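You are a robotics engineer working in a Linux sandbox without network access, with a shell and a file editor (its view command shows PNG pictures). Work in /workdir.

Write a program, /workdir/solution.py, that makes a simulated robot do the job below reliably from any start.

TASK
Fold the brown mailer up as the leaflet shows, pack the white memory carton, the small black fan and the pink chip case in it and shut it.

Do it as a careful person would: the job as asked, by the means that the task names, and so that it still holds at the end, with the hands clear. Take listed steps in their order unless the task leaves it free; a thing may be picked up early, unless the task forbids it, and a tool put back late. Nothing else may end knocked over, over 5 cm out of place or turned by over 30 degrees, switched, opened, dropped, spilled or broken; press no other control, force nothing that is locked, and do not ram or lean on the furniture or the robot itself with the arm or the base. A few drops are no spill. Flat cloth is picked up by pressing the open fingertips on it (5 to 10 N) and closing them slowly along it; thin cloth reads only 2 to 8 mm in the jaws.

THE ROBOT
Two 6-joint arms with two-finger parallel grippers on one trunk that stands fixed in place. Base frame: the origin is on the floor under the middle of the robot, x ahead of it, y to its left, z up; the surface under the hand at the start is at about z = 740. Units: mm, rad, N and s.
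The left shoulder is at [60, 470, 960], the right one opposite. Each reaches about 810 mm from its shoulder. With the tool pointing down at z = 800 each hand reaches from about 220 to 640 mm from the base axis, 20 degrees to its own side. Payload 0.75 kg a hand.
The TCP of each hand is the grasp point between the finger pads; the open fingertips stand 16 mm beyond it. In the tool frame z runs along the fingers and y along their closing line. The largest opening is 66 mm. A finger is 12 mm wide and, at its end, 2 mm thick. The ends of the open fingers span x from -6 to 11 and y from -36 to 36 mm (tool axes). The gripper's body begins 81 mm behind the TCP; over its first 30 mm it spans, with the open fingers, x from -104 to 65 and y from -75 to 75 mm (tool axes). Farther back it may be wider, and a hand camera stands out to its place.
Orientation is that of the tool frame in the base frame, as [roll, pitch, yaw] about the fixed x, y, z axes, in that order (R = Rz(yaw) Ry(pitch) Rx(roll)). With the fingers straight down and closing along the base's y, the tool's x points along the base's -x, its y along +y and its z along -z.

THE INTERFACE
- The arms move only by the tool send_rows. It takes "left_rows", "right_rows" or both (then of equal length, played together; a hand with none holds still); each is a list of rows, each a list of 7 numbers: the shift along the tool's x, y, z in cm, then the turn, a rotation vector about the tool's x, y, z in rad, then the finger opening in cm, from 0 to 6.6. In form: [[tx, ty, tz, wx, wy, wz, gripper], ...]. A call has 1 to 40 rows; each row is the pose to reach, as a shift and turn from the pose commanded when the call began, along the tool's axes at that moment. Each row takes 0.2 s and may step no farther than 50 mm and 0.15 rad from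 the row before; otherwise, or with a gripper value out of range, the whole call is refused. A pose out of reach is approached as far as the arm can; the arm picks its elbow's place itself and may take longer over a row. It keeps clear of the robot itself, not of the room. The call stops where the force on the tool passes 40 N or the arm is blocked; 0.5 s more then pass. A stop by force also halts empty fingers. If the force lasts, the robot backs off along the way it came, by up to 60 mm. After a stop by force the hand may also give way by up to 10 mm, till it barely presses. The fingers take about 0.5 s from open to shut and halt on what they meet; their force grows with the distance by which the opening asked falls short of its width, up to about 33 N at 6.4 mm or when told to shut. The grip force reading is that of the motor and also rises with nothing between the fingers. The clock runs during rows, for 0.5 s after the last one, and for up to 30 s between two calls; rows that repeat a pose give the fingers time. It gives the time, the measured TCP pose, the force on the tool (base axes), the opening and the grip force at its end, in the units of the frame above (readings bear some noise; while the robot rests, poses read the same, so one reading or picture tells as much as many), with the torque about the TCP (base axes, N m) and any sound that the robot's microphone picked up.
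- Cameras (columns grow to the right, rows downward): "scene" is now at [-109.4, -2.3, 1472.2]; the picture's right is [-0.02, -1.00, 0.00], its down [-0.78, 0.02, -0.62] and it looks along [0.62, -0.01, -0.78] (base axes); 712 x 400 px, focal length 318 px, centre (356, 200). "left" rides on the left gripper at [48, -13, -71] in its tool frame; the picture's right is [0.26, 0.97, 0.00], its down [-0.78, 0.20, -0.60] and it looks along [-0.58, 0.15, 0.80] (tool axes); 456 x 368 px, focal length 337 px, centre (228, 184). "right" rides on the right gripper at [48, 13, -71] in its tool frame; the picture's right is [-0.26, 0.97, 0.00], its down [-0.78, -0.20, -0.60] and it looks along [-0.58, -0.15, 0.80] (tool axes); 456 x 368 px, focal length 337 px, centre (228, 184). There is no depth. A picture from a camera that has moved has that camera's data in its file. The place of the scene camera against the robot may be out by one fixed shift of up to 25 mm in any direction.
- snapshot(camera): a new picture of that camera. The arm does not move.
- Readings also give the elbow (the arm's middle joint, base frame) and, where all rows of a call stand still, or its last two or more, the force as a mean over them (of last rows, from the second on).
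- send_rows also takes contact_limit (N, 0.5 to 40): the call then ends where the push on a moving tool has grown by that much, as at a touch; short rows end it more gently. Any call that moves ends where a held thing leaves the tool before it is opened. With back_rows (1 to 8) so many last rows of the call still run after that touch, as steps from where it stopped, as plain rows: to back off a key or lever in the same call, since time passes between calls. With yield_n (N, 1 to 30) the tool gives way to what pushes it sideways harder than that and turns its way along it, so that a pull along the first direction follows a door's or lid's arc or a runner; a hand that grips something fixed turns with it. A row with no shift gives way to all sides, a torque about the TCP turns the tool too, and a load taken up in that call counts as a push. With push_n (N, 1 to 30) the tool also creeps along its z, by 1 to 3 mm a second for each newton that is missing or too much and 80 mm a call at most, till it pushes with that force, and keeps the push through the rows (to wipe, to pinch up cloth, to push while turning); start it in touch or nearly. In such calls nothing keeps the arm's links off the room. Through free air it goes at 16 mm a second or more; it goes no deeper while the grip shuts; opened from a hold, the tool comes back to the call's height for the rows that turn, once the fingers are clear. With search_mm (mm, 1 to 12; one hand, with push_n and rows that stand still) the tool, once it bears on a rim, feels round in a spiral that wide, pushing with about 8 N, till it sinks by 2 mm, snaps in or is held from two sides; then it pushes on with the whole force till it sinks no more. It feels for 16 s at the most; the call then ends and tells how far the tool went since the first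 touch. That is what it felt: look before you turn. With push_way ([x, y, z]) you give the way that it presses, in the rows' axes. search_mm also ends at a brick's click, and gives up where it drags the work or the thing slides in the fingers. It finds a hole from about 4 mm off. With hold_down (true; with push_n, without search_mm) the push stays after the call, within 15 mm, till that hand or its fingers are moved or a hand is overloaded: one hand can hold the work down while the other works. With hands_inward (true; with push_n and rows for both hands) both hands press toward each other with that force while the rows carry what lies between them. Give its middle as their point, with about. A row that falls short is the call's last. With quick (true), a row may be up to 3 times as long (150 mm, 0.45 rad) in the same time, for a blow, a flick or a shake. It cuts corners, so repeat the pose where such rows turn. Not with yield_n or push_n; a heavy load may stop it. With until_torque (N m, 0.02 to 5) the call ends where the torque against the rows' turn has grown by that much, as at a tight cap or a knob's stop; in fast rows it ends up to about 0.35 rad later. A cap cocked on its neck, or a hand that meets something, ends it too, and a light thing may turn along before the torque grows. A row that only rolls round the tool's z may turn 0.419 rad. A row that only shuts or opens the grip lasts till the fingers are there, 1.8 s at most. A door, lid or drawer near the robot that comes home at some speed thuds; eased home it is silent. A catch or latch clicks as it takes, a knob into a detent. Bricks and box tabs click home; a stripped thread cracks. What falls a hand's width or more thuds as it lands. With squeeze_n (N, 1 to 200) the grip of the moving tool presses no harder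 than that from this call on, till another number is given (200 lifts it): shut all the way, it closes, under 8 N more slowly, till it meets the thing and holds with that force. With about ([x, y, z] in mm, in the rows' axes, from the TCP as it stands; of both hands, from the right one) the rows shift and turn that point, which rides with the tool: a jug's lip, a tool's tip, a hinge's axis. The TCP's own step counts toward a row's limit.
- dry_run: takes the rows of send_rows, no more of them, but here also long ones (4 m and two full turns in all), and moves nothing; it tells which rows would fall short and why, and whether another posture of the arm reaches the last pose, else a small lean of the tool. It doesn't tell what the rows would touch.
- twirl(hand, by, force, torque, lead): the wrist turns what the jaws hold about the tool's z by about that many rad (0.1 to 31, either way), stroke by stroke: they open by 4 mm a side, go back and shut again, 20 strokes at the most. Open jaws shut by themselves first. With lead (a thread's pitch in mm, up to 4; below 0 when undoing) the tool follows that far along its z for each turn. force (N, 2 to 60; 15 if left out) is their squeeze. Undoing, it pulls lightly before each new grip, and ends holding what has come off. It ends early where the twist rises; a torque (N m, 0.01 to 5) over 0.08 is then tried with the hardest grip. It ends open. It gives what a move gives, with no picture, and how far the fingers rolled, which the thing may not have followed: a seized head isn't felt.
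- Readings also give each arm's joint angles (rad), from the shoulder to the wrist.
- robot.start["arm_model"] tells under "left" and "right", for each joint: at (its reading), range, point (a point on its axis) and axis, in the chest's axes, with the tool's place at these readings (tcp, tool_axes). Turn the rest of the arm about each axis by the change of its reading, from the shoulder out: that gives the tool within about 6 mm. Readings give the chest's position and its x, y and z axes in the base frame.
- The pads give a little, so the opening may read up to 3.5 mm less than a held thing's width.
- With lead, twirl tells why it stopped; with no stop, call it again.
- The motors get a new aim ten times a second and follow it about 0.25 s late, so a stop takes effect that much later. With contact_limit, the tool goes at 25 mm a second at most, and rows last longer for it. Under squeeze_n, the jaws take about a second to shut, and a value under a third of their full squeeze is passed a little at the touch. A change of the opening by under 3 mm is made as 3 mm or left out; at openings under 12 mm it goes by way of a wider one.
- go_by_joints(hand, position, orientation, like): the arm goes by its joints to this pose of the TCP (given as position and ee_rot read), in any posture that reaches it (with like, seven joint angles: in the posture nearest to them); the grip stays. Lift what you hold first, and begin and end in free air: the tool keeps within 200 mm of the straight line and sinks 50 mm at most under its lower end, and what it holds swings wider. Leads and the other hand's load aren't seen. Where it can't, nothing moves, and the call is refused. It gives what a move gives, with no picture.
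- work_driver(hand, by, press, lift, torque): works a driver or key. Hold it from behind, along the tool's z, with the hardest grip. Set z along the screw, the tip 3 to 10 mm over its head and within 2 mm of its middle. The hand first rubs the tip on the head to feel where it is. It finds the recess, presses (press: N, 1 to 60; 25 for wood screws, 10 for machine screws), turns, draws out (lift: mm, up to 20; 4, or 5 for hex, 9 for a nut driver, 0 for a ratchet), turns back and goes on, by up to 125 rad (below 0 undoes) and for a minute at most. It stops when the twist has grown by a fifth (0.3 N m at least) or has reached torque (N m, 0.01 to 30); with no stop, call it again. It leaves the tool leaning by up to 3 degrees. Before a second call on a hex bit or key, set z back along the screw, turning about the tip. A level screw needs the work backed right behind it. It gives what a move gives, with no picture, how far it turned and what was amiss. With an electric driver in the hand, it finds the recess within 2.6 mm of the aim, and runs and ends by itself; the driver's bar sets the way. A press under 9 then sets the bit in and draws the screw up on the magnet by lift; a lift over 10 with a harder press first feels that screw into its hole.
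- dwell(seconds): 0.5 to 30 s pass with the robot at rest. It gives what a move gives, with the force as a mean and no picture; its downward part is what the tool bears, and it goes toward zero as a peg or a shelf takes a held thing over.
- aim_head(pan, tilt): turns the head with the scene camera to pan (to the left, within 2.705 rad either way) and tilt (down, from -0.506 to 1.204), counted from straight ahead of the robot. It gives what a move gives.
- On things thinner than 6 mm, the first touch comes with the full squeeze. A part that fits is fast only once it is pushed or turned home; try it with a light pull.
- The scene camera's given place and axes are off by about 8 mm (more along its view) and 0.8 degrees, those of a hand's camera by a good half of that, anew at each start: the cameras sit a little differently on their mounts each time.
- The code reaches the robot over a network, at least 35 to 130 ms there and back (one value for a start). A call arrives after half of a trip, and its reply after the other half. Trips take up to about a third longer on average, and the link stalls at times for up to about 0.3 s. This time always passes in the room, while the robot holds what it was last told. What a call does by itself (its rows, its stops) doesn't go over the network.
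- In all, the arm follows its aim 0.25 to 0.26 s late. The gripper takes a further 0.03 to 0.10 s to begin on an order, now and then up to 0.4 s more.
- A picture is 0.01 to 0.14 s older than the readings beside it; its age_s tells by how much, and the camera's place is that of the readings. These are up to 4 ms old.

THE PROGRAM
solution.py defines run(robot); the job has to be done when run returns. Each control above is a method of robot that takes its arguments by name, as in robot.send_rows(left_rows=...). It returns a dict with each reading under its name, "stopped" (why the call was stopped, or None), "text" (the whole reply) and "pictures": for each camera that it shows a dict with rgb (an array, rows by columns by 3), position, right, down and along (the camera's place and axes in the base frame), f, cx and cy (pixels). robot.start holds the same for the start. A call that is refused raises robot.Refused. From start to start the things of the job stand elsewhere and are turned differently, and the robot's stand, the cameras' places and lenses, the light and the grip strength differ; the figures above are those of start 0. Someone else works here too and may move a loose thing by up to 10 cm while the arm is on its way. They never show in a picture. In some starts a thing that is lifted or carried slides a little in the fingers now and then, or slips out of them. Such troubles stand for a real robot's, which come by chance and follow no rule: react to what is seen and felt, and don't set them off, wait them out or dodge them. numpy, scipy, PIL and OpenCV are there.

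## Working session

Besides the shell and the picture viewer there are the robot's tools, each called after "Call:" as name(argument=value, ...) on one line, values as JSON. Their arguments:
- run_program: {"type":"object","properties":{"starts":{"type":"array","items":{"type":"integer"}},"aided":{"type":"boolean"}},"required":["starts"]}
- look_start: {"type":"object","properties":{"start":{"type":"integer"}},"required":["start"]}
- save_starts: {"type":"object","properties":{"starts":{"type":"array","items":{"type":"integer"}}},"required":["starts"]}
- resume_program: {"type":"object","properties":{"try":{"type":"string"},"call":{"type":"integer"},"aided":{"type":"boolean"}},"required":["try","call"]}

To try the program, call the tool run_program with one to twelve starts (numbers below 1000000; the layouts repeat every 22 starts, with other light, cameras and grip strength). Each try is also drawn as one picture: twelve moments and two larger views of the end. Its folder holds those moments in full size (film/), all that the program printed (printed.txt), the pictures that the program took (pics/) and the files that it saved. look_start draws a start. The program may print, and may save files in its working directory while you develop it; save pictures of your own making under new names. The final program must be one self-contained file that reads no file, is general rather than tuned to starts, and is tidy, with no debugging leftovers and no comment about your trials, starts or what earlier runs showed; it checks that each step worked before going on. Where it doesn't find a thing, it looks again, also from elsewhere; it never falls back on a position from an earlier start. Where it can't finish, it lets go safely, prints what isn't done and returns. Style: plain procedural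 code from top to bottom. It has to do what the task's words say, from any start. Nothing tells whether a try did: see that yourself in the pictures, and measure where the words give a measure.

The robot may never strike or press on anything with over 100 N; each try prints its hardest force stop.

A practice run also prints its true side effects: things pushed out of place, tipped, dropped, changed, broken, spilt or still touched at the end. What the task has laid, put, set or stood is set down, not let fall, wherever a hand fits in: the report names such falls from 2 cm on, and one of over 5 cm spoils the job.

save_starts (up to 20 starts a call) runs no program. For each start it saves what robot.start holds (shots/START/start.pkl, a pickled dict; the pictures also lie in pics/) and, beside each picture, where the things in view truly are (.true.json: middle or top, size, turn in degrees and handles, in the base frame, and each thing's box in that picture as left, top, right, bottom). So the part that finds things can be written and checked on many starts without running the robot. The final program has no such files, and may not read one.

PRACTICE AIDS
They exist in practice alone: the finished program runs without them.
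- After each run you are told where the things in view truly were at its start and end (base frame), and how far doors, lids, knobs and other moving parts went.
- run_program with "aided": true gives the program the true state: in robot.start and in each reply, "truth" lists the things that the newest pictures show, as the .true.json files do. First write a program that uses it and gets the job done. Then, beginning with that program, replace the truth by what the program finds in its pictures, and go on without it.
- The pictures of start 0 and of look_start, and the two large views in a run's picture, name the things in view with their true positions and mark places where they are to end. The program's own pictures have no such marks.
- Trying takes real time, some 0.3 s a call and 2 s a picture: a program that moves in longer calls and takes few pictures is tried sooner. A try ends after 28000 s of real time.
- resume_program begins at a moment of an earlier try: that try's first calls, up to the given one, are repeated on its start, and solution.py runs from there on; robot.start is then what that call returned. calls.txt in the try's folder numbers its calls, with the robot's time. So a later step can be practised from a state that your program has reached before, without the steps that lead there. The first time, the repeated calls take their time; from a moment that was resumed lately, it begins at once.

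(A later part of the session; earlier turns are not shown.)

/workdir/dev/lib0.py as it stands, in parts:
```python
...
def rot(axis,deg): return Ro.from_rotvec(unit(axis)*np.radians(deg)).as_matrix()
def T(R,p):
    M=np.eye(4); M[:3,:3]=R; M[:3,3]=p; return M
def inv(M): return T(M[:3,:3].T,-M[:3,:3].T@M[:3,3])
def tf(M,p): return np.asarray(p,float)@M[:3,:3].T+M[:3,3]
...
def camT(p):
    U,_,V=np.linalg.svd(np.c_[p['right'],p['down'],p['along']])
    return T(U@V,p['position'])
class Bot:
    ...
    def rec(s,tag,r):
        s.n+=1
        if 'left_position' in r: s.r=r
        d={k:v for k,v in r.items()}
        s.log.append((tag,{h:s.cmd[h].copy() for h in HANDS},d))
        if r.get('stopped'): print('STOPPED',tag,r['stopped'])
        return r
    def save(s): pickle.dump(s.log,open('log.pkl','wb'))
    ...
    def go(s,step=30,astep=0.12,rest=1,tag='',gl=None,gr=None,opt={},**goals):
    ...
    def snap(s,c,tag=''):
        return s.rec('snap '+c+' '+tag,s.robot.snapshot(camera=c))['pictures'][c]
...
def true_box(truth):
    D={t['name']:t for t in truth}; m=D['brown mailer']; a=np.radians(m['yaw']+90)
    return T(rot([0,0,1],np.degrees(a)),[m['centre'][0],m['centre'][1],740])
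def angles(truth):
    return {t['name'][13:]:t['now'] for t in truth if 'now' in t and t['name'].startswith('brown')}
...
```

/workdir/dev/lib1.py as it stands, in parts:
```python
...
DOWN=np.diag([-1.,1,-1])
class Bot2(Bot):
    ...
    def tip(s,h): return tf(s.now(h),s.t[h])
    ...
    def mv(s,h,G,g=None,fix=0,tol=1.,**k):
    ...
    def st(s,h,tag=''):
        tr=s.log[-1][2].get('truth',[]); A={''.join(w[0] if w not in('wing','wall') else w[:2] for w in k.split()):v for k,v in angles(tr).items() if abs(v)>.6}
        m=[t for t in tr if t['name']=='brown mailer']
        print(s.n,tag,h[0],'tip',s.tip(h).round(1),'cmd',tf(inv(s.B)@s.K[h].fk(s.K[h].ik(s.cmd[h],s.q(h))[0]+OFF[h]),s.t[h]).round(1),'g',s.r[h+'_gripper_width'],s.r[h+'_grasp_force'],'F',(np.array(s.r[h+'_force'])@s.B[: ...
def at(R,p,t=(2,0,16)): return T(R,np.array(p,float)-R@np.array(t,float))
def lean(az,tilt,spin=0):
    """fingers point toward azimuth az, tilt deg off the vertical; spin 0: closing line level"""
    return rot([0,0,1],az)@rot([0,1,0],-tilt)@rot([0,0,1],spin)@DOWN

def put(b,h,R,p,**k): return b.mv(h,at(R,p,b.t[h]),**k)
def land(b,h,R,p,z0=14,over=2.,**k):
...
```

```bash
cd /workdir; cat > dev/e3.py <<'EOF'
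def run(robot):
    b=Bot2(robot)
    RR=lean(90,15)
    put(b,'left',lean(-90,10,90),[0,240,100],g=6)
    put(b,'right',RR,[0,-30,100],g=0)
    z=land(b,'right',RR,[0,-30,4],over=5); put(b,'right',RR,[0,-30,z-4]); b.st('right')
    for tilt,sq in ((5,3),(5,6),(5,0),(10,0)):
        print('---',tilt,sq,file=b.out); g0=6.6
        RL=lean(-90,tilt,90); sg=-np.sign(RL[2,1]); b.t['left']=(3,sg*g0*5,16)
        dv=tf(inv(b.B),[t for t in b.r['truth'] if t['name']=='brown mailer'][0]['centre'])[1]
        put(b,'left',RL,[0,236,40],g=g0,opt=dict(squeeze_n=200))
        z=land(b,'left',RL,[0,233+dv,0],over=1)
        put(b,'left',RL,[0,233+dv,z+4]); b.st('left')
        if sq: b.go(gl=0,opt=dict(squeeze_n=sq),rest=6)
        else: b.go(gl=4.2)
        b.st('left');b.snap('left')
        for v,z in ((2,5),(4,9),(5,13),(6,17),(7,21),(9,30)):
            put(b,'left',RL,[0,233+dv-v,z],g=None if sq else 3.6); b.st('left',(v,z))
        b.snap('left');b.snap('scene'); b.st('left')
        if max(angles(b.r['truth']).values())>3:
            for v,z in ((12,40),(20,55),(40,70),(60,75),(80,75),(100,75),(120,75)):
                put(b,'left',RL,[0,233+dv-v,z]); b.st('left',(v,z))
            b.snap('left');b.snap('scene')
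            put(b,'left',RL,[0,250,120],g=g0); b.st('left')
            for i in range(2):
                b.rec('dwell',robot.dwell(seconds=10)); b.st('left')
            b.snap('scene');b.st('left')
            break
        put(b,'left',RL,[0,250,60],g=g0); b.st('left')
    b.save()
EOF
cat dev/lib0.py dev/lib1.py dev/e3.py > solution.py
```

```text
(no output)
```

Call:
run_program(starts=[6], aided=true)

```text
start 6: the program ran to its end; ended at 66 s after 43 calls; force stops 0; side effects: mailer is still touched; picture: runs/011_start6/film.png
truly, at the start (base frame, mm): brown mailer middle [341.0, 49.0, 741.0], turned -77.0 degrees; white memory carton middle [401.0, -261.0, 756.0], turned -85.0 degrees; brown mailer inside top [345.0, 50.0, 743.0], turned -77.0 degrees; small black fan middle [316.0, -269.0, 756.0], turned -81.0 degrees; pink chip case middle [482.0, -254.0, 756.0], turned -90.0 degrees; brown mailer front wall middle [253.0, 29.0, 741.0], turned to 0.0 degrees (shut 90.0, open 0.0); brown mailer left front ear middle [227.0, 148.0, 741.0], turned to -0.0 degrees (shut 90.0, open 0.0); brown mailer left outer wall middle [312.0, 176.0, 741.0], turned to -0.0 degrees (shut 90.0, open 0.0); brown mailer right front ear middle [280.0, -89.0, 741.0], turned to -0.0 degrees (shut 90.0, open 0.0); order board middle [401.0, -261.0, 744.0], turned -85.0 degrees; brown mailer back wall middle [429.0, 69.0, 741.0], turned to -0.0 degrees (shut 90.0, open 0.0); brown mailer right outer wall middle [369.0, -78.0, 741.0], turned to -0.0 degrees (shut 90.0, open 0.0); brown mailer left wall top middle [305.0, 210.0, 741.0], turned to 0.0 degrees (shut 90.0, open 0.0); brown mailer left back ear middle [401.0, 187.0, 741.0], turned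 to 0.0 degrees (shut 90.0, open 0.0); brown mailer right wall top middle [377.0, -112.0, 741.0], turned to 0.0 degrees (shut 90.0, open 0.0); brown mailer left inner wall middle [297.0, 243.0, 741.0], turned to 0.0 degrees (shut 90.0, open 0.0)
truly, at the end (base frame, mm): brown mailer middle [342.0, 52.0, 741.0], turned -77.0 degrees; white memory carton middle [401.0, -261.0, 756.0], turned -85.0 degrees; brown mailer inside top [346.0, 52.0, 743.0], turned -77.0 degrees; small black fan middle [316.0, -269.0, 756.0], turned -81.0 degrees; pink chip case middle [482.0, -254.0, 756.0], turned -90.0 degrees; brown mailer front wall middle [254.0, 31.0, 742.0], turned to 0.0 degrees (shut 90.0, open 0.0); brown mailer right outer wall middle [372.0, -75.0, 742.0], turned to 0.0 degrees (shut 90.0, open 0.0); brown mailer back wall middle [431.0, 72.0, 741.0], turned to 0.0 degrees (shut 90.0, open 0.0); brown mailer left inner wall middle [299.0, 241.0, 758.0], turned to 25.4 degrees (shut 90.0, open 0.0); brown mailer right front ear middle [283.0, -87.0, 742.0], turned to 0.0 degrees (shut 90.0, open 0.0); brown mailer right back ear middle [456.0, -47.0, 742.0], turned to 0.0 degrees (shut 90.0, open 0.0); brown mailer right wall top middle [379.0, -109.0, 742.0], turned to -0.0 degrees (shut 90.0, open 0.0); brown mailer left wall top middle [305.0, 212.0, 742.0], turned to 5.1 degrees (shut 90.0, open 0.0); brown mailer left outer wall middle [313.0, 178.0, 741.0], turned to 0.0 degrees (shut 90.0, open 0.0); brown mailer right inner wall middle [387.0, -143.0, 742.0], turned to -0.0 degrees (shut 90.0, open 0.0); brown mailer left front ear middle [228.0, 150.0, 742.0], turned to -0.0 degrees (shut 90.0, open 0.0)
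truly, parts that move: brown mailer front wall turns from 90 (shut) to 0 (open) degrees: 0 at the start, 0 to 0.1 on the way, 0 at the end; brown mailer left front ear turns from 90 (shut) to 0 (open) degrees: -0 at the start, -0 to -0 on the way, -0 at the end; brown mailer left outer wall turns from 90 (shut) to 0 (open) degrees: -0 at the start, -0 to 2 on the way, 0 at the end; brown mailer right front ear turns from 90 (shut) to 0 (open) degrees: -0 at the start, -0 to -0 on the way, 0 at the end; brown mailer back wall turns from 90 (shut) to 0 (open) degrees: -0 at the start, -0 to -0 on the way, 0 at the end; brown mailer right outer wall turns from 90 (shut) to 0 (open) degrees: -0 at the start, -0 to 0.1 on the way, 0 at the end; brown mailer left wall top turns from 90 (shut) to 0 (open) degrees: 0 at the start, 0 to 20.7 on the way, 5.1 at the end; brown mailer left back ear turns from 90 (shut) to 0 (open) degrees: 0 at the start, 0 to 0 on the way, 0 at the end
```

```bash
cd /workdir; cat $(ls -d runs/* | tail -1)/out.txt | cut -c1-200
```

```text
10 landed r tip [ -1.4 -30.2   4.8] cmd [ -6.2 -29.1  -3.6] g 0.0 24.6 F [-2. -3. 10.] {} (array([0., 1., 1.]), -77.0, 0)
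11  r tip [ -0.6 -30.    4.7] cmd [ -6.2 -29.1  -7.6] g 0.0 24.0 F [-6. -7. 16.] {} (array([0., 1., 1.]), -77.0, 0)
--- 5 3
19 landed l tip [ -0.7 233.5  -0. ] cmd [ -1.5 236.1  -6.3] g 65.9 0.1 F [-2.  7. 11.] {} (array([1., 2., 1.]), -77.0, 0)
20  l tip [ -0.7 233.5  -0.1] cmd [ -1.5 236.1  -2.3] g 65.9 0.0 F [0. 3. 4.] {} (array([1., 2., 1.]), -77.0, 0)
21  l tip [ -1.2 235.8  -0.3] cmd [ -1.5 236.   -2.3] g 45.1 2.3 F [0. 3. 4.] {} (array([1., 2., 1.]), -77.0, 0)
23 (2, 5) l tip [ -1.7 237.6   0.1] cmd [ -1.4 234.    0.6] g 41.8 2.5 F [-1.  9. -0.] {} (array([1., 2., 1.]), -77.0, 0)
24 (4, 9) l tip [ -1.8 237.8   0.8] cmd [ -1.3 232.    4.5] g 41.8 1.7 F [ 1.  6. -3.] {} (array([1., 2., 1.]), -77.0, 0)
25 (5, 13) l tip [ -4.1 238.7   2.3] cmd [ -1.3 231.    8.5] g 39.2 3.6 F [-1.  8. -6.] {'lowa': 1.0} (array([1., 2., 1.]), -77.0, 0)
26 (6, 17) l tip [ -4.4 238.7   4.7] cmd [ -1.2 230.   12.5] g 39.2 2.4 F [ 3.  5. -6.] {'lowa': 1.7} (array([1., 2., 1.]), -77.0, 0)
27 (7, 21) l tip [ -4.3 238.4   8.4] cmd [ -1.1 229.   16.5] g 39.6 2.6 F [ 2.  6. -7.] {'liwa': 1.7, 'lwat': 1.9, 'lowa': 2.0} (array([1., 2., 1.]), -77.0, 0)
28 (9, 30) l tip [ -4.4 236.8  16.9] cmd [ -1.  226.9  25.5] g 39.6 3.4 F [ 2.  7. -6.] {'liwa': 5.7, 'lwat': 5.9, 'lowa': 1.9} (array([1., 2., 1.]), -77.0, 0)
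30  l tip [ -4.4 236.8  16.9] cmd [ -1.  226.9  25.5] g 39.6 3.4 F [ 2.  7. -6.] {'liwa': 5.7, 'lwat': 5.9, 'lowa': 1.9} (array([1., 2., 1.]), -77.0, 0)
31 (12, 40) l tip [ -4.4 233.7  27.1] cmd [ -0.8 223.8  35.5] g 39.6 3.8 F [ 0.  8. -6.] {'liwa': 10.3, 'lwat': 10.4, 'lowa': 1.8} (array([1., 2., 1.]), -77.0, 0)
32 (20, 55) l tip [ -4.5 224.4  42. ] cmd [ -0.6 215.7  50.5] g 39.2 2.4 F [-0.  7. -5.] {'liwa': 18.9, 'lwat': 20.7} (array([1., 2., 1.]), -77.0, 0)
33 (40, 70) l tip [ -4.4 200.   60.7] cmd [ -0.3 195.6  65.2] g 27.8 1.2 F [-3.  3. -1.] {'liwa': 56.3, 'lwat': 18.0} (array([1., 2., 1.]), -77.0, 0)
34 (60, 75) l tip [  0.1 176.1  73.8] cmd [ -0.2 175.6  70. ] g 13.3 0.0 F [-2.  6.  1.] {'liwa': 25.4, 'lwat': 5.1} (array([1., 2., 1.]), -77.0, 0)
35 (80, 75) l tip [ -1.  155.4  73.8] cmd [ -0.2 155.6  69.7] g 0.0 11.7 F [-3.  6.  0.] {'lwat': 5.1, 'liwa': 25.4} (array([1., 2., 1.]), -77.0, 0)
36 (100, 75) l tip [ -0.3 135.3  73.4] cmd [ -0.2 135.6  69.4] g 0.0 11.6 F [-3.  7.  1.] {'lwat': 5.1, 'liwa': 25.4} (array([1., 2., 1.]), -77.0, 0)
37 (120, 75) l tip [ -0.7 115.6  73.9] cmd [ -0.2 115.6  69.1] g 0.0 10.8 F [-4.  7.  0.] {'lwat': 5.1, 'liwa': 25.4} (array([1., 2., 1.]), -77.0, 0)
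40  l tip [ -0.2 249.8 111.1] cmd [  0.4 251.4 116.1] g 65.5 0.0 F [ 4. -6. -4.] {'liwa': 25.4, 'lwat': 5.1} (array([1., 2., 1.]), -77.0, 0)
41  l tip [ -1. 251. 112.] cmd [  0.4 251.4 116.1] g 65.5 0.1 F [ 2. -4. -3.] {'liwa': 25.4, 'lwat': 5.1} (array([1., 2., 1.]), -77.0, 0)
42  l tip [ -1.4 251.5 112.7] cmd [  0.4 251.4 116.1] g 65.5 0.0 F [ 2. -3. -2.] {'liwa': 25.4, 'lwat': 5.1} (array([2., 3., 1.]), -77.0, 0)
43  l tip [ -1.4 251.5 112.7] cmd [  0.4 251.4 116.1] g 65.5 0.0 F [ 2. -3. -2.] {'liwa': 25.4, 'lwat': 5.1} (array([2., 3., 1.]), -77.0, 0)
```

```bash
cd /workdir
cat >> dev/lib1.py <<'EOF'
def boxnow(b):
    for t,c,d in b.log[::-1]:
        if any(x['name']=='brown mailer' for x in d.get('truth',[])): b.B=true_box(d['truth']); return
def hold(b,h,R,p):
    b.t[h]=(3,0,16); put(b,h,R,[p[0],p[1],110],g=0,opt=dict(squeeze_n=200))
    z=land(b,h,R,[p[0],p[1],4],over=5); put(b,h,R,[p[0],p[1],z-4]); b.st(h,'hold')
def scoop(b,h,edge,az,spin,L,top=45):
    """edge point, az = inward direction, L = distance to the hinge"""
    R=lean(az,5,spin); sg=-np.sign(R[2,1]); b.t[h]=(3,sg*33,16); n=rot([0,0,1],az)[:,0]; e=np.r_[edge,0]-3*n; Z=np.array([0,0,1.])
    put(b,h,R,e+Z*110,g=6.6,opt=dict(squeeze_n=200))
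    z=land(b,h,R,e,over=1); put(b,h,R,e+Z*(z+4))
    b.go(**{'g'+h[0]:0},opt=dict(squeeze_n=3),rest=6); b.st(h,'closed')
    for z in range(5,top+1,8):
        put(b,h,R,e+Z*z+n*(2+z*.15+L-np.sqrt(L*L-max(0,z-8)**2))); b.st(h,z)
    return R
EOF
cat > dev/e4.py <<'EOF'
def run(robot):
    b=Bot2(robot); Z=np.array([0,0,1.])
    hold(b,'right',lean(90,20),[35,-40])
    b.snap('scene')
    R=scoop(b,'left',[-122,55],0,-90,63); b.snap('scene')
    p=b.tip('left'); put(b,'left',R,p+[-10,0,0],g=6.6,opt=dict(squeeze_n=200)); b.st('left','open')
    put(b,'left',R,[-135,55,70]); put(b,'left',R,[-135,55,10],fix=2); b.st('left','low')
    for a in (60,90,110,130,150,170):
        path=[at(R,[-59-52*np.cos(np.radians(x))-2*np.sin(np.radians(x)),55,1+52*np.sin(np.radians(x))-2*np.cos(np.radians(x))],b.t['left']) for x in range(20 if a==60 else 40,a+1,10)]
        b.mv('left',path,fix=2,step=15); b.st('left',a); b.snap('scene')
        b.mv('left',path[::-1]+[at(R,[-125,55,40],b.t['left'])],step=20); b.st('left','back')
        if a==110:
            b.snap('left')
    b.snap('scene')
    b.save()
EOF
cat dev/lib0.py dev/lib1.py dev/e4.py > solution.py
```

```text
(no output)
```

Call:
run_program(starts=[6], aided=true)

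```text
start 6: the program ran to its end; ended at 90 s after 75 calls; force stops 0; side effects: mailer is still touched; picture: runs/012_start6/film.png
truly, at the start (base frame, mm): brown mailer middle [341.0, 49.0, 741.0], turned -77.0 degrees; white memory carton middle [401.0, -261.0, 756.0], turned -85.0 degrees; brown mailer inside top [345.0, 50.0, 743.0], turned -77.0 degrees; small black fan middle [316.0, -269.0, 756.0], turned -81.0 degrees; pink chip case middle [482.0, -254.0, 756.0], turned -90.0 degrees; brown mailer front wall middle [253.0, 29.0, 741.0], turned to 0.0 degrees (shut 90.0, open 0.0); brown mailer left front ear middle [227.0, 148.0, 741.0], turned to -0.0 degrees (shut 90.0, open 0.0); brown mailer left outer wall middle [312.0, 176.0, 741.0], turned to -0.0 degrees (shut 90.0, open 0.0); brown mailer right front ear middle [280.0, -89.0, 741.0], turned to -0.0 degrees (shut 90.0, open 0.0); order board middle [401.0, -261.0, 744.0], turned -85.0 degrees; brown mailer back wall middle [429.0, 69.0, 741.0], turned to -0.0 degrees (shut 90.0, open 0.0); brown mailer right outer wall middle [369.0, -78.0, 741.0], turned to -0.0 degrees (shut 90.0, open 0.0); brown mailer left wall top middle [305.0, 210.0, 741.0], turned to 0.0 degrees (shut 90.0, open 0.0); brown mailer left back ear middle [401.0, 187.0, 741.0], turned to 0.0 degrees (shut 90.0, open 0.0); brown mailer right wall top middle [377.0, -112.0, 741.0], turned to 0.0 degrees (shut 90.0, open 0.0); brown mailer left inner wall middle [297.0, 243.0, 741.0], turned to 0.0 degrees (shut 90.0, open 0.0)
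truly, at the end (base frame, mm): brown mailer middle [342.0, 52.0, 741.0], turned -77.0 degrees; white memory carton middle [401.0, -261.0, 756.0], turned -85.0 degrees; brown mailer inside top [346.0, 52.0, 743.0], turned -77.0 degrees; small black fan middle [316.0, -269.0, 756.0], turned -81.0 degrees; pink chip case middle [482.0, -254.0, 756.0], turned -90.0 degrees; brown mailer back wall middle [430.0, 72.0, 741.0], turned to 0.0 degrees (shut 90.0, open 0.0); brown mailer right outer wall middle [371.0, -75.0, 741.0], turned to 0.0 degrees (shut 90.0, open 0.0); brown mailer right wall top middle [378.0, -109.0, 742.0], turned to -0.0 degrees (shut 90.0, open 0.0); brown mailer front wall middle [254.0, 32.0, 742.0], turned to -0.0 degrees (shut 90.0, open 0.0); brown mailer right front ear middle [282.0, -86.0, 741.0], turned to 0.0 degrees (shut 90.0, open 0.0); brown mailer left front ear middle [228.0, 150.0, 742.0], turned to -0.0 degrees (shut 90.0, open 0.0); brown mailer lid middle [517.0, 91.0, 742.0], turned to -0.0 degrees (shut 90.0, open 0.0); brown mailer right lid wing middle [542.0, -17.0, 741.0], turned to 0.0 degrees (shut 90.0, open 0.0); brown mailer right inner wall middle [386.0, -143.0, 742.0], turned to -0.0 degrees (shut 90.0, open 0.0); brown mailer left back ear middle [402.0, 189.0, 742.0], turned to 0.0 degrees (shut 90.0, open 0.0); brown mailer left outer wall middle [313.0, 178.0, 742.0], turned to 0.0 degrees (shut 90.0, open 0.0)
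truly, parts that move: brown mailer front wall turns from 90 (shut) to 0 (open) degrees: 0 at the start, 0 to 0 on the way, -0 at the end; brown mailer left front ear turns from 90 (shut) to 0 (open) degrees: -0 at the start, -0 to -0 on the way, -0 at the end; brown mailer left outer wall turns from 90 (shut) to 0 (open) degrees: -0 at the start, -0 to -0 on the way, 0 at the end; brown mailer right front ear turns from 90 (shut) to 0 (open) degrees: -0 at the start, -0 to -0 on the way, 0 at the end; brown mailer back wall turns from 90 (shut) to 0 (open) degrees: -0 at the start, -0 to -0 on the way, 0 at the end; brown mailer right outer wall turns from 90 (shut) to 0 (open) degrees: -0 at the start, -0 to -0 on the way, 0 at the end; brown mailer left wall top turns from 90 (shut) to 0 (open) degrees: 0 at the start, 0 to 0 on the way, -0 at the end; brown mailer left back ear turns from 90 (shut) to 0 (open) degrees: 0 at the start, 0 to 0 on the way, 0 at the end
```

```bash
cd /workdir; cat $(ls -d runs/* | tail -1)/out.txt | cut -c1-200
```

```text
9 landed r tip [ 35.2 -41.3   6.4] cmd [ 32.1 -37.8   3.3] g 0.0 24.2 F [-2. -2.  3.] {} (array([-0.,  0.,  1.]), -77.0, 0)
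10 hold r tip [ 35.2 -40.7   5.5] cmd [ 32.1 -37.8  -0.7] g 0.0 24.3 F [-8. -6.  7.] {} (array([-0.,  0.,  1.]), -77.0, 0)
29 landed l tip [-124.1   52.8   43.3] cmd [-130.9   76.8  -89.6] g 65.9 0.0 F [0. 1. 3.] {} (array([1., 2., 1.]), -77.0, 0) left hand out of reach, approached as far as the arm can: row 1 (row 1: the
31 closed l tip [-123.6   53.9   42.9] cmd [-130.8   76.5  -85.7] g 0.4 0.1 F [-1.  1. -0.] {} (array([1., 2., 1.]), -77.0, 0)
32 5 l tip [-122.6   58.2   86.7] cmd [-126.7   72.1  -28.2] g 0.4 0.0 F [-1. -1. -6.] {} (array([1., 2., 1.]), -77.0, 0)
33 13 l tip [-121.7   57.    93.9] cmd [-125.1   71.5  -20.4] g 0.4 0.0 F [ 0. -1. -6.] {} (array([1., 2., 1.]), -77.0, 0)
34 21 l tip [-120.    56.2  102.4] cmd [-122.6   70.8  -12.6] g 0.4 0.0 F [ 1. -2. -5.] {} (array([1., 2., 1.]), -77.0, 0)
35 29 l tip [-115.7   55.8  110.1] cmd [-119.1   70.2   -4.8] g 0.4 0.0 F [-0. -0. -5.] {} (array([1., 2., 1.]), -77.0, 0)
36 37 l tip [-110.4   55.8  117. ] cmd [-114.4   69.5    2.9] g 0.4 0.1 F [-0. -0. -6.] {} (array([1., 2., 1.]), -77.0, 0)
37 45 l tip [-104.7   55.   125.4] cmd [-108.2   68.8   10.6] g 0.4 0.1 F [-0. -1. -4.] {} (array([1., 2., 1.]), -77.0, 0)
39 open l tip [-110.2   49.6  203.8] cmd [-116.1   62.3   89.4] g 65.9 0.1 F [ 1. -0. -5.] {} (array([1., 2., 1.]), -77.0, 0)
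43 low l tip [-131.5   59.9  103.9] cmd [-136.5   80.9  -26.8] g 65.9 0.0 F [1. 4. 0.] {} (array([1., 2., 1.]), -77.0, 0)
46 60 l tip [-84.6  61.3 128.7] cmd [-88.6  77.6   6.3] g 65.9 0.0 F [-1.  2. -2.] {} (array([1., 2., 1.]), -77.0, 0)
48 back l tip [-120.1   64.   117.5] cmd [-125.1   78.3    2.1] g 65.9 0.1 F [-1. -0. -6.] {} (array([1., 2., 1.]), -77.0, 0)
51 90 l tip [-59.3  59.  142.2] cmd [-63.6  76.6  13.5] g 65.9 0.0 F [-2.  6. -1.] {} (array([1., 2., 1.]), -77.0, 0)
53 back l tip [-118.8   60.4  120.8] cmd [-125.    78.3    2.1] g 65.9 0.1 F [ 3. -9. -2.] {} (array([1., 2., 1.]), -77.0, 0)
56 110 l tip [-41.1  59.2 142.3] cmd [-46.3  76.6  10.7] g 65.9 0.1 F [-4.  8.  0.] {} (array([1., 2., 1.]), -77.0, 0)
58 back l tip [-118.2   59.3  120.3] cmd [-124.7   78.3    2.1] g 65.9 0.1 F [ 1. -9. -2.] {} (array([1., 2., 1.]), -77.0, 0)
62 130 l tip [-25.9  60.4 134.7] cmd [-30.   77.6   2. ] g 65.9 0.1 F [-3.  7.  1.] {} (array([1., 2., 1.]), -77.0, 0)
64 back l tip [-117.2   61.3  120.7] cmd [-123.4   78.5    2.1] g 65.9 0.2 F [ 2. -9. -2.] {} (array([1., 2., 1.]), -77.0, 0)
67 150 l tip [-14.2  60.1 122. ] cmd [-17.9  79.  -11.4] g 65.9 0.1 F [-3.  5.  2.] {} (array([2., 3., 1.]), -77.0, 0)
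69 back l tip [-116.    59.9  120.6] cmd [-122.3   78.7    2.1] g 65.9 0.1 F [ 1. -9. -3.] {} (array([2., 3., 1.]), -77.0, 0)
72 170 l tip [ -6.7  58.5 107. ] cmd [-10.9  80.7 -27.8] g 65.9 0.1 F [-1.  1.  3.] {} (array([2., 3., 1.]), -77.0, 0)
74 back l tip [-114.7   60.8  120.1] cmd [-120.9   79.     2. ] g 65.9 0.0 F [ 1. -8. -3.] {} (array([2., 3., 1.]), -77.0, 0)
```

```bash
cd /workdir; grep -m1 -o "out of reach.*" runs/012_start6/out.txt; python3 - <<'EOF'
exec(open('/workdir/dev/lib0.py').read());exec(open('/workdir/dev/vis0.py').read())
log=pickle.load(open('runs/012_start6/log.pkl','rb'))
for i,(t,c,d) in enumerate(log[10:20]): print(i,d.get('left_position'),c['left'][:3,3],[l for l in d['text'].split('\n') if 'reach' in l])
# plate edge from hand pictures
log=pickle.load(open('runs/004_start0/log.pkl','rb')); pics=[d['pictures']['left'] for t,c,d in log if t.startswith('snap left')]
Cs,d=pickle.load(open('tmp/fit.pkl','rb')); B=T(rot([0,0,1],-22.3),[339.7,214.2,740]); C=B@Cs[2]; print(C[:3,3])
for X,Y in ((2,329),(300,292),(2,357),(300,315)):
    r=C[:3,:3]@[(456-X-228)/336.7,(368-Y-184)/336.7,1]; print([(C[:3,3]+r*(z-C[2,3])/r[2]).round(0) for z in (780,800,820,833,850)])
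for s in (0,3,6):
    st=pickle.load(open(f'shots/{s}/start.pkl','rb')); p=st['pictures']['scene']; C=camT(p)
    for X,Y in {0:[(356,285),(100,291)],3:[(356,316),(200,278)],6:[(356,207),(450,225)]}[s]:
        r=C[:3,:3]@[(X-356)/p['f'],(Y-200)/p['f'],1]; print(s,[(C[:3,3]+r*(z-C[2,3])/r[2]).round(0) for z in (800,833)])
EOF
```

```text
out of reach, approached as far as the arm can: row 1 (row 1: the arm would meet the robot's body; short by 6.0 mm and 0.0 rad)
0 None [ 285.8   48.3 1053.5] []
1 [242.2, 83.5, 868.0] [241.33  83.1  868.76] []
2 [242.7, 79.5, 804.3] [239.81  82.53 772.78] ["left hand out of reach, approached as far as the arm can: row 4 (row 4: the arm would meet the robot's body; short by 24.0 mm and 0.0 rad)"]
3 [242.6, 79.7, 804.0] [236.47  86.27 744.87] ["left hand out of reach, approached as far as the arm can: row 1 (row 1: the arm would meet the robot's body; short by 28.0 mm and 0.017 rad)"]
4 [242.5, 79.8, 803.8] [234.77  90.02 743.  ] ["left hand out of reach, approached as far as the arm can: row 1 (row 1: the arm would meet the robot's body; short by 4.0 mm and 0.017 rad)"]
5 [242.2, 79.7, 803.6] [233.23  93.54 741.3 ] ["left hand out of reach, approached as far as the arm can: row 1 (row 1: the arm would meet the robot's body; short by 4.0 mm and 0.017 rad)"]
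6 [242.2, 79.8, 803.4] [232.    97.13 739.67] ["left hand out of reach, approached as far as the arm can: row 1 (row 1: the arm would meet the robot's body; short by 4.0 mm and 0.017 rad)"]
7 [242.1, 79.9, 803.2] [231.65  97.5  733.8 ] ["left hand out of reach, approached as far as the arm can: row 1 (row 1: the arm would meet the robot's body; short by 6.0 mm and 0.0 rad)"]
8 [242.1, 80.2, 803.1] [231.29  97.88 727.93] ["left hand out of reach, approached as far as the arm can: row 1 (row 1: the arm would meet the robot's body; short by 6.0 mm and 0.0 rad)"]
9 [242.0, 80.3, 803.0] [230.94  98.25 722.06] ["left hand out of reach, approached as far as the arm can: row 1 (row 1: the arm would meet the robot's body; short by 6.0 mm and 0.0 rad)"]
[198.15 116.78 967.55]
[array([179., 260., 780.]), array([181., 245., 800.]), array([183., 229., 820.]), array([184., 219., 833.]), array([186., 206., 850.])]
[array([179.,  96., 780.]), array([181.,  98., 800.]), array([183., 100., 820.]), array([185., 102., 833.]), array([186., 104., 850.])]
[array([165., 259., 780.]), array([168., 244., 800.]), array([172., 229., 820.]), array([174., 219., 833.]), array([177., 206., 850.])]
[array([168.,  98., 780.]), array([171., 100., 800.]), array([175., 102., 820.]), array([177., 103., 833.]), array([179., 105., 850.])]
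0 [array([183.,  -9., 800.]), array([168.,  -9., 833.])]
0 [array([181., 554., 800.]), array([167., 527., 833.])]
3 [array([197., 111., 800.]), array([182., 107., 833.])]
3 [array([186., 538., 800.]), array([172., 514., 833.])]
6 [array([198., 106., 800.]), array([181., 102., 833.])]
6 [array([ 208., -138.,  800.]), array([ 191., -130.,  833.])]
```

```bash
cd /workdir; cat > dev/e5.py <<'EOF'
def run(robot):
    b=Bot2(robot); Z=np.array([0,0,1.]); import re
    def dry(**P):
        rows={}
        for h in P:
            I=inv(b.cmd[h]); rows[h+'_rows']=[[float(x) for x in np.r_[(I@M)[:3,3]/10,Ro.from_matrix((I@M)[:3,:3]).as_rotvec(),b.g[h]]] for M in P[h]]
        return robot.dry_run(**rows)
    b.go(right=T(DOWN,[350,-350,1000]),left=T(DOWN,[380,150,950]))
    first=True
    for yaw in (0,-45,-90,45,90):
      for az,tilt in ((0,0),(0,20),(0,40),(180,20),(-90,30)):
        o=[]
        for z in (740,800):
            R=rot(rot([0,0,1],az)[:,1],-tilt)@rot([0,0,1],yaw)@DOWN
            r=dry(left=[at(R,[400-6*i,150,z]) for i in range(40)])
            if first: print(r.keys(),r['text'][:600],file=b.out); first=False
            m=re.search(r'row (\d+)',r['text']); o.append((400-6*(int(m.group(1))-1),'body' if 'body' in r['text'] else r['text'][:150]) if m else None)
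        print(yaw,az,tilt,o,file=b.out,flush=True)
    for yl,yr,tl in ((0,0,0),(0,0,20),(0,0,40),(-90,90,0),(-90,90,20),(-90,0,0)):
        RL=rot([1,0,0],-tl)@rot([0,0,1],yl)@DOWN; RR=rot([1,0,0],tl)@rot([0,0,1],yr)@DOWN
        b.go(left=at(RL,[360,130,850]),right=at(RR,[360,-130,850]))
        r=dry(left=[at(RL,[360,130-4*i,850]) for i in range(40)],right=[at(RR,[360,-130+4*i,850]) for i in range(40)])
        m=re.search(r'row (\d+)',r['text']); print('pair',yl,yr,tl,260-8*(int(m.group(1))-1) if m else None,r['text'][:200],file=b.out,flush=True)
    b.go(right=T(DOWN,[350,-350,1000]),left=T(DOWN,[380,150,950])); b.snap('scene')
    R=lean(0,0); b.t['left']=(3,0,16)
    put(b,'left',R,[0,30,100],g=6.6)
    z=land(b,'left',R,[0,30,3],over=4); b.st('left')
    for u,v,a in ((15,30,0),(30,30,0),(45,30,-6),(60,30,-13),(60,50,-13),(60,50,-25)):
        put(b,'left',lean(a,0),[u,v,z],step=8); b.st('left',(u,v,a))
    put(b,'left',lean(a,0),[u,v,60]); b.st('left')
    b.save()
EOF
cat dev/lib0.py dev/lib1.py dev/e5.py > solution.py
```

```text
(no output)
```

Call:
run_program(starts=[6], aided=true)

```text
start 6: the program ran to its end; ended at 40 s after 83 calls; force stops 0; side effects: none; picture: runs/013_start6/film.png
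truly, at the start (base frame, mm): brown mailer middle [341.0, 49.0, 741.0], turned -77.0 degrees; white memory carton middle [401.0, -261.0, 756.0], turned -85.0 degrees; brown mailer inside top [345.0, 50.0, 743.0], turned -77.0 degrees; small black fan middle [316.0, -269.0, 756.0], turned -81.0 degrees; pink chip case middle [482.0, -254.0, 756.0], turned -90.0 degrees; brown mailer front wall middle [253.0, 29.0, 741.0], turned to 0.0 degrees (shut 90.0, open 0.0); brown mailer left front ear middle [227.0, 148.0, 741.0], turned to -0.0 degrees (shut 90.0, open 0.0); brown mailer left outer wall middle [312.0, 176.0, 741.0], turned to -0.0 degrees (shut 90.0, open 0.0); brown mailer right front ear middle [280.0, -89.0, 741.0], turned to -0.0 degrees (shut 90.0, open 0.0); order board middle [401.0, -261.0, 744.0], turned -85.0 degrees; brown mailer back wall middle [429.0, 69.0, 741.0], turned to -0.0 degrees (shut 90.0, open 0.0); brown mailer right outer wall middle [369.0, -78.0, 741.0], turned to -0.0 degrees (shut 90.0, open 0.0); brown mailer left wall top middle [305.0, 210.0, 741.0], turned to 0.0 degrees (shut 90.0, open 0.0); brown mailer left back ear middle [401.0, 187.0, 741.0], turned to 0.0 degrees (shut 90.0, open 0.0); brown mailer right wall top middle [377.0, -112.0, 741.0], turned to 0.0 degrees (shut 90.0, open 0.0); brown mailer left inner wall middle [297.0, 243.0, 741.0], turned to 0.0 degrees (shut 90.0, open 0.0)
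truly, at the end (base frame, mm): brown mailer middle [376.0, 65.0, 741.0], turned -83.0 degrees; white memory carton middle [401.0, -261.0, 756.0], turned -85.0 degrees; brown mailer inside top [380.0, 65.0, 743.0], turned -83.0 degrees; small black fan middle [316.0, -269.0, 756.0], turned -81.0 degrees; pink chip case middle [482.0, -254.0, 756.0], turned -90.0 degrees; brown mailer left outer wall middle [361.0, 194.0, 742.0], turned to 0.0 degrees (shut 90.0, open 0.0); brown mailer back wall middle [466.0, 75.0, 741.0], turned to 0.0 degrees (shut 90.0, open 0.0); brown mailer left back ear middle [450.0, 196.0, 742.0], turned to 0.0 degrees (shut 90.0, open 0.0); brown mailer left wall top middle [357.0, 229.0, 742.0], turned to 0.0 degrees (shut 90.0, open 0.0); brown mailer front wall middle [286.0, 54.0, 742.0], turned to 0.1 degrees (shut 90.0, open 0.0); brown mailer left front ear middle [273.0, 175.0, 742.0], turned to 0.0 degrees (shut 90.0, open 0.0); brown mailer left inner wall middle [353.0, 263.0, 742.0], turned to -0.0 degrees (shut 90.0, open 0.0); brown mailer lid middle [554.0, 86.0, 742.0], turned to 0.0 degrees (shut 90.0, open 0.0); brown mailer left lid wing middle [542.0, 196.0, 742.0], turned to 0.1 degrees (shut 90.0, open 0.0); brown mailer right outer wall middle [391.0, -64.0, 742.0], turned to 0.0 degrees (shut 90.0, open 0.0); brown mailer right back ear middle [479.0, -45.0, 742.0], turned to 0.3 degrees (shut 90.0, open 0.0)
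truly, parts that move: brown mailer front wall turns from 90 (shut) to 0 (open) degrees: 0 at the start, 0 to 0.1 on the way, 0.1 at the end; brown mailer left front ear turns from 90 (shut) to 0 (open) degrees: -0 at the start, -0 to -0 on the way, 0 at the end; brown mailer left outer wall turns from 90 (shut) to 0 (open) degrees: -0 at the start, -0 to -0 on the way, 0 at the end; brown mailer right front ear turns from 90 (shut) to 0 (open) degrees: -0 at the start, -0 to -0 on the way, 0 at the end; brown mailer back wall turns from 90 (shut) to 0 (open) degrees: -0 at the start, -0 to -0 on the way, 0 at the end; brown mailer right outer wall turns from 90 (shut) to 0 (open) degrees: -0 at the start, -0 to 0.1 on the way, 0 at the end; brown mailer left wall top turns from 90 (shut) to 0 (open) degrees: 0 at the start, 0 to 0 on the way, 0 at the end; brown mailer left back ear turns from 90 (shut) to 0 (open) degrees: 0 at the start, 0 to 0 on the way, 0 at the end
```

```bash
cd /workdir; cat $(ls -d runs/* | tail -1)/out.txt | cut -c1-330
```

```text
dict_keys(['stopped', 'text', 'left hand would fall short', 'truth', 'pictures']) left hand would fall short: row 30, 31, 32, 33, 34, 35, 36, 37, 38, 39, 40 (row 30: the arm would meet the robot's body; short by 4.0 mm and 0.0 rad; no clear posture reaches the last pose from here)
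0 0 0 [(226, 'body'), (184, 'body')]
0 0 20 [(262, 'body'), (196, 'body')]
0 0 40 [(280, 'body'), (226, 'body')]
0 180 20 [(172, 'body'), (178, 'body')]
0 -90 30 [(232, 'body'), (196, 'body')]
-45 0 0 [(232, 'body'), (214, 'body')]
-45 0 20 [(268, 'body'), (232, 'body')]
-45 0 40 [(292, 'body'), (268, 'body')]
-45 180 20 [(202, 'body'), (196, 'body')]
-45 -90 30 [(232, 'body'), (208, 'body')]
-90 0 0 [(244, 'body'), (220, 'body')]
-90 0 20 [(280, 'body'), (238, 'body')]
-90 0 40 [(298, 'body'), (292, 'body')]
-90 180 20 [(208, 'body'), (202, 'body')]
-90 -90 30 [(244, 'body'), (220, 'body')]
45 0 0 [(232, 'body'), (214, 'body')]
45 0 20 [(268, 'body'), (232, 'body')]
45 0 40 [(370, 'left hand would fall short: row 6, 7, 8, 9, 10, 11, 12, 13, 14, 15, 16, 17, 18, 19, 20, 21, 22, 23, 24, 25, 26, 27, 28, 29, 30, 31, 32, 33, 34, 35, 36'), (274, 'body')]
45 180 20 [(202, 'body'), (196, 'body')]
45 -90 30 [(232, 'body'), (220, 'body')]
90 0 0 [(244, 'body'), (214, 'body')]
90 0 20 [(328, 'left hand would fall short: row 13, 14, 15, 16, 17, 18, 19, 20, 21, 22, 23, 24, 25, 26, 27, 28, 29, 30, 31, 32, 33, 34, 35, 36, 37, 38, 39, 40 (row 13'), (286, 'left hand would fall short: row 20, 21, 22, 23, 24, 25, 26, 27, 28, 29, 30, 31, 32, 33, 34, 35, 36, 37, 38, 39, 40 (row 20: joint 6 at its end (1 is a')]
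90 0 40 [(400, 'left hand would fall short: row 1, 2, 3, 4, 5, 6, 7, 8, 9, 10, 11, 12, 13, 14, 15, 16, 17, 18, 19, 20, 21, 22, 23, 24, 25, 26, 27, 28, 29, 30, 31, 32,'), (400, 'left hand would fall short: row 1, 2, 3, 4, 5, 6, 7, 8, 9, 10, 11, 12, 13, 14, 15, 16, 17, 18, 19, 20, 21, 22, 23, 24, 25, 26, 27, 28, 29, 30, 31, 32,')]
90 180 20 [(208, 'body'), (202, 'body')]
90 -90 30 [(244, 'body'), (226, 'body')]
pair 0 0 0 None every row is in reach
pair 0 0 20 None every row is in reach
pair 0 0 40 None every row is in reach
pair -90 90 0 None every row is in reach
pair -90 90 20 None every row is in reach
pair -90 0 0 None every row is in reach
20 landed l tip [-0.2 31.3  2.7] cmd [-1.5 33.2 -6.9] g 65.5 0.0 F [-3.  8.  8.] {} (array([-0., -1.,  1.]), -77.0, 0)
20  l tip [-0.2 31.3  2.7] cmd [-1.5 33.2 -6.9] g 65.5 0.0 F [-3.  8.  8.] {} (array([-0., -1.,  1.]), -77.0, 0)
21 (15, 30, 0) l tip [ 9.  27.8  2.4] cmd [13.4 33.1 -6.9] g 65.9 0.0 F [-6.  8.  7.] {} (array([ 6., -4.,  1.]), -77.0, 0)
22 (30, 30, 0) l tip [23.2 27.7  2.5] cmd [28.4 33.1 -7. ] g 65.9 0.1 F [-6.  8.  7.] {} (array([15., -3.,  1.]), -78.0, 0)
23 (45, 30, -6) l tip [38.9 27.7  2.6] cmd [43.3 33.1 -7.1] g 65.9 0.0 F [-7.  8.  6.] {} (array([24., -3.,  1.]), -80.0, 0)
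24 (60, 30, -13) l tip [52.9 26.4  2.9] cmd [58.2 33.  -7.2] g 65.9 0.1 F [-7.  8.  7.] {} (array([35., -5.,  1.]), -82.0, 0)
25 (60, 50, -13) l tip [54.6 40.4  3. ] cmd [58.1 53.  -7. ] g 65.1 0.2 F [  3. -14.   9.] {} (array([36.,  4.,  1.]), -82.0, 0)
26 (60, 50, -25) l tip [51.7 42.6  3. ] cmd [58.1 53.  -7. ] g 65.5 0.0 F [-3. -5. 12.] {} (array([37.,  5.,  1.]), -83.0, 0)
27  l tip [53.7 56.8 37.6] cmd [58.6 52.4 53.7] g 65.9 0.0 F [ 0. -0. -5.] {} (array([38.,  8.,  1.]), -83.0, 0)
```

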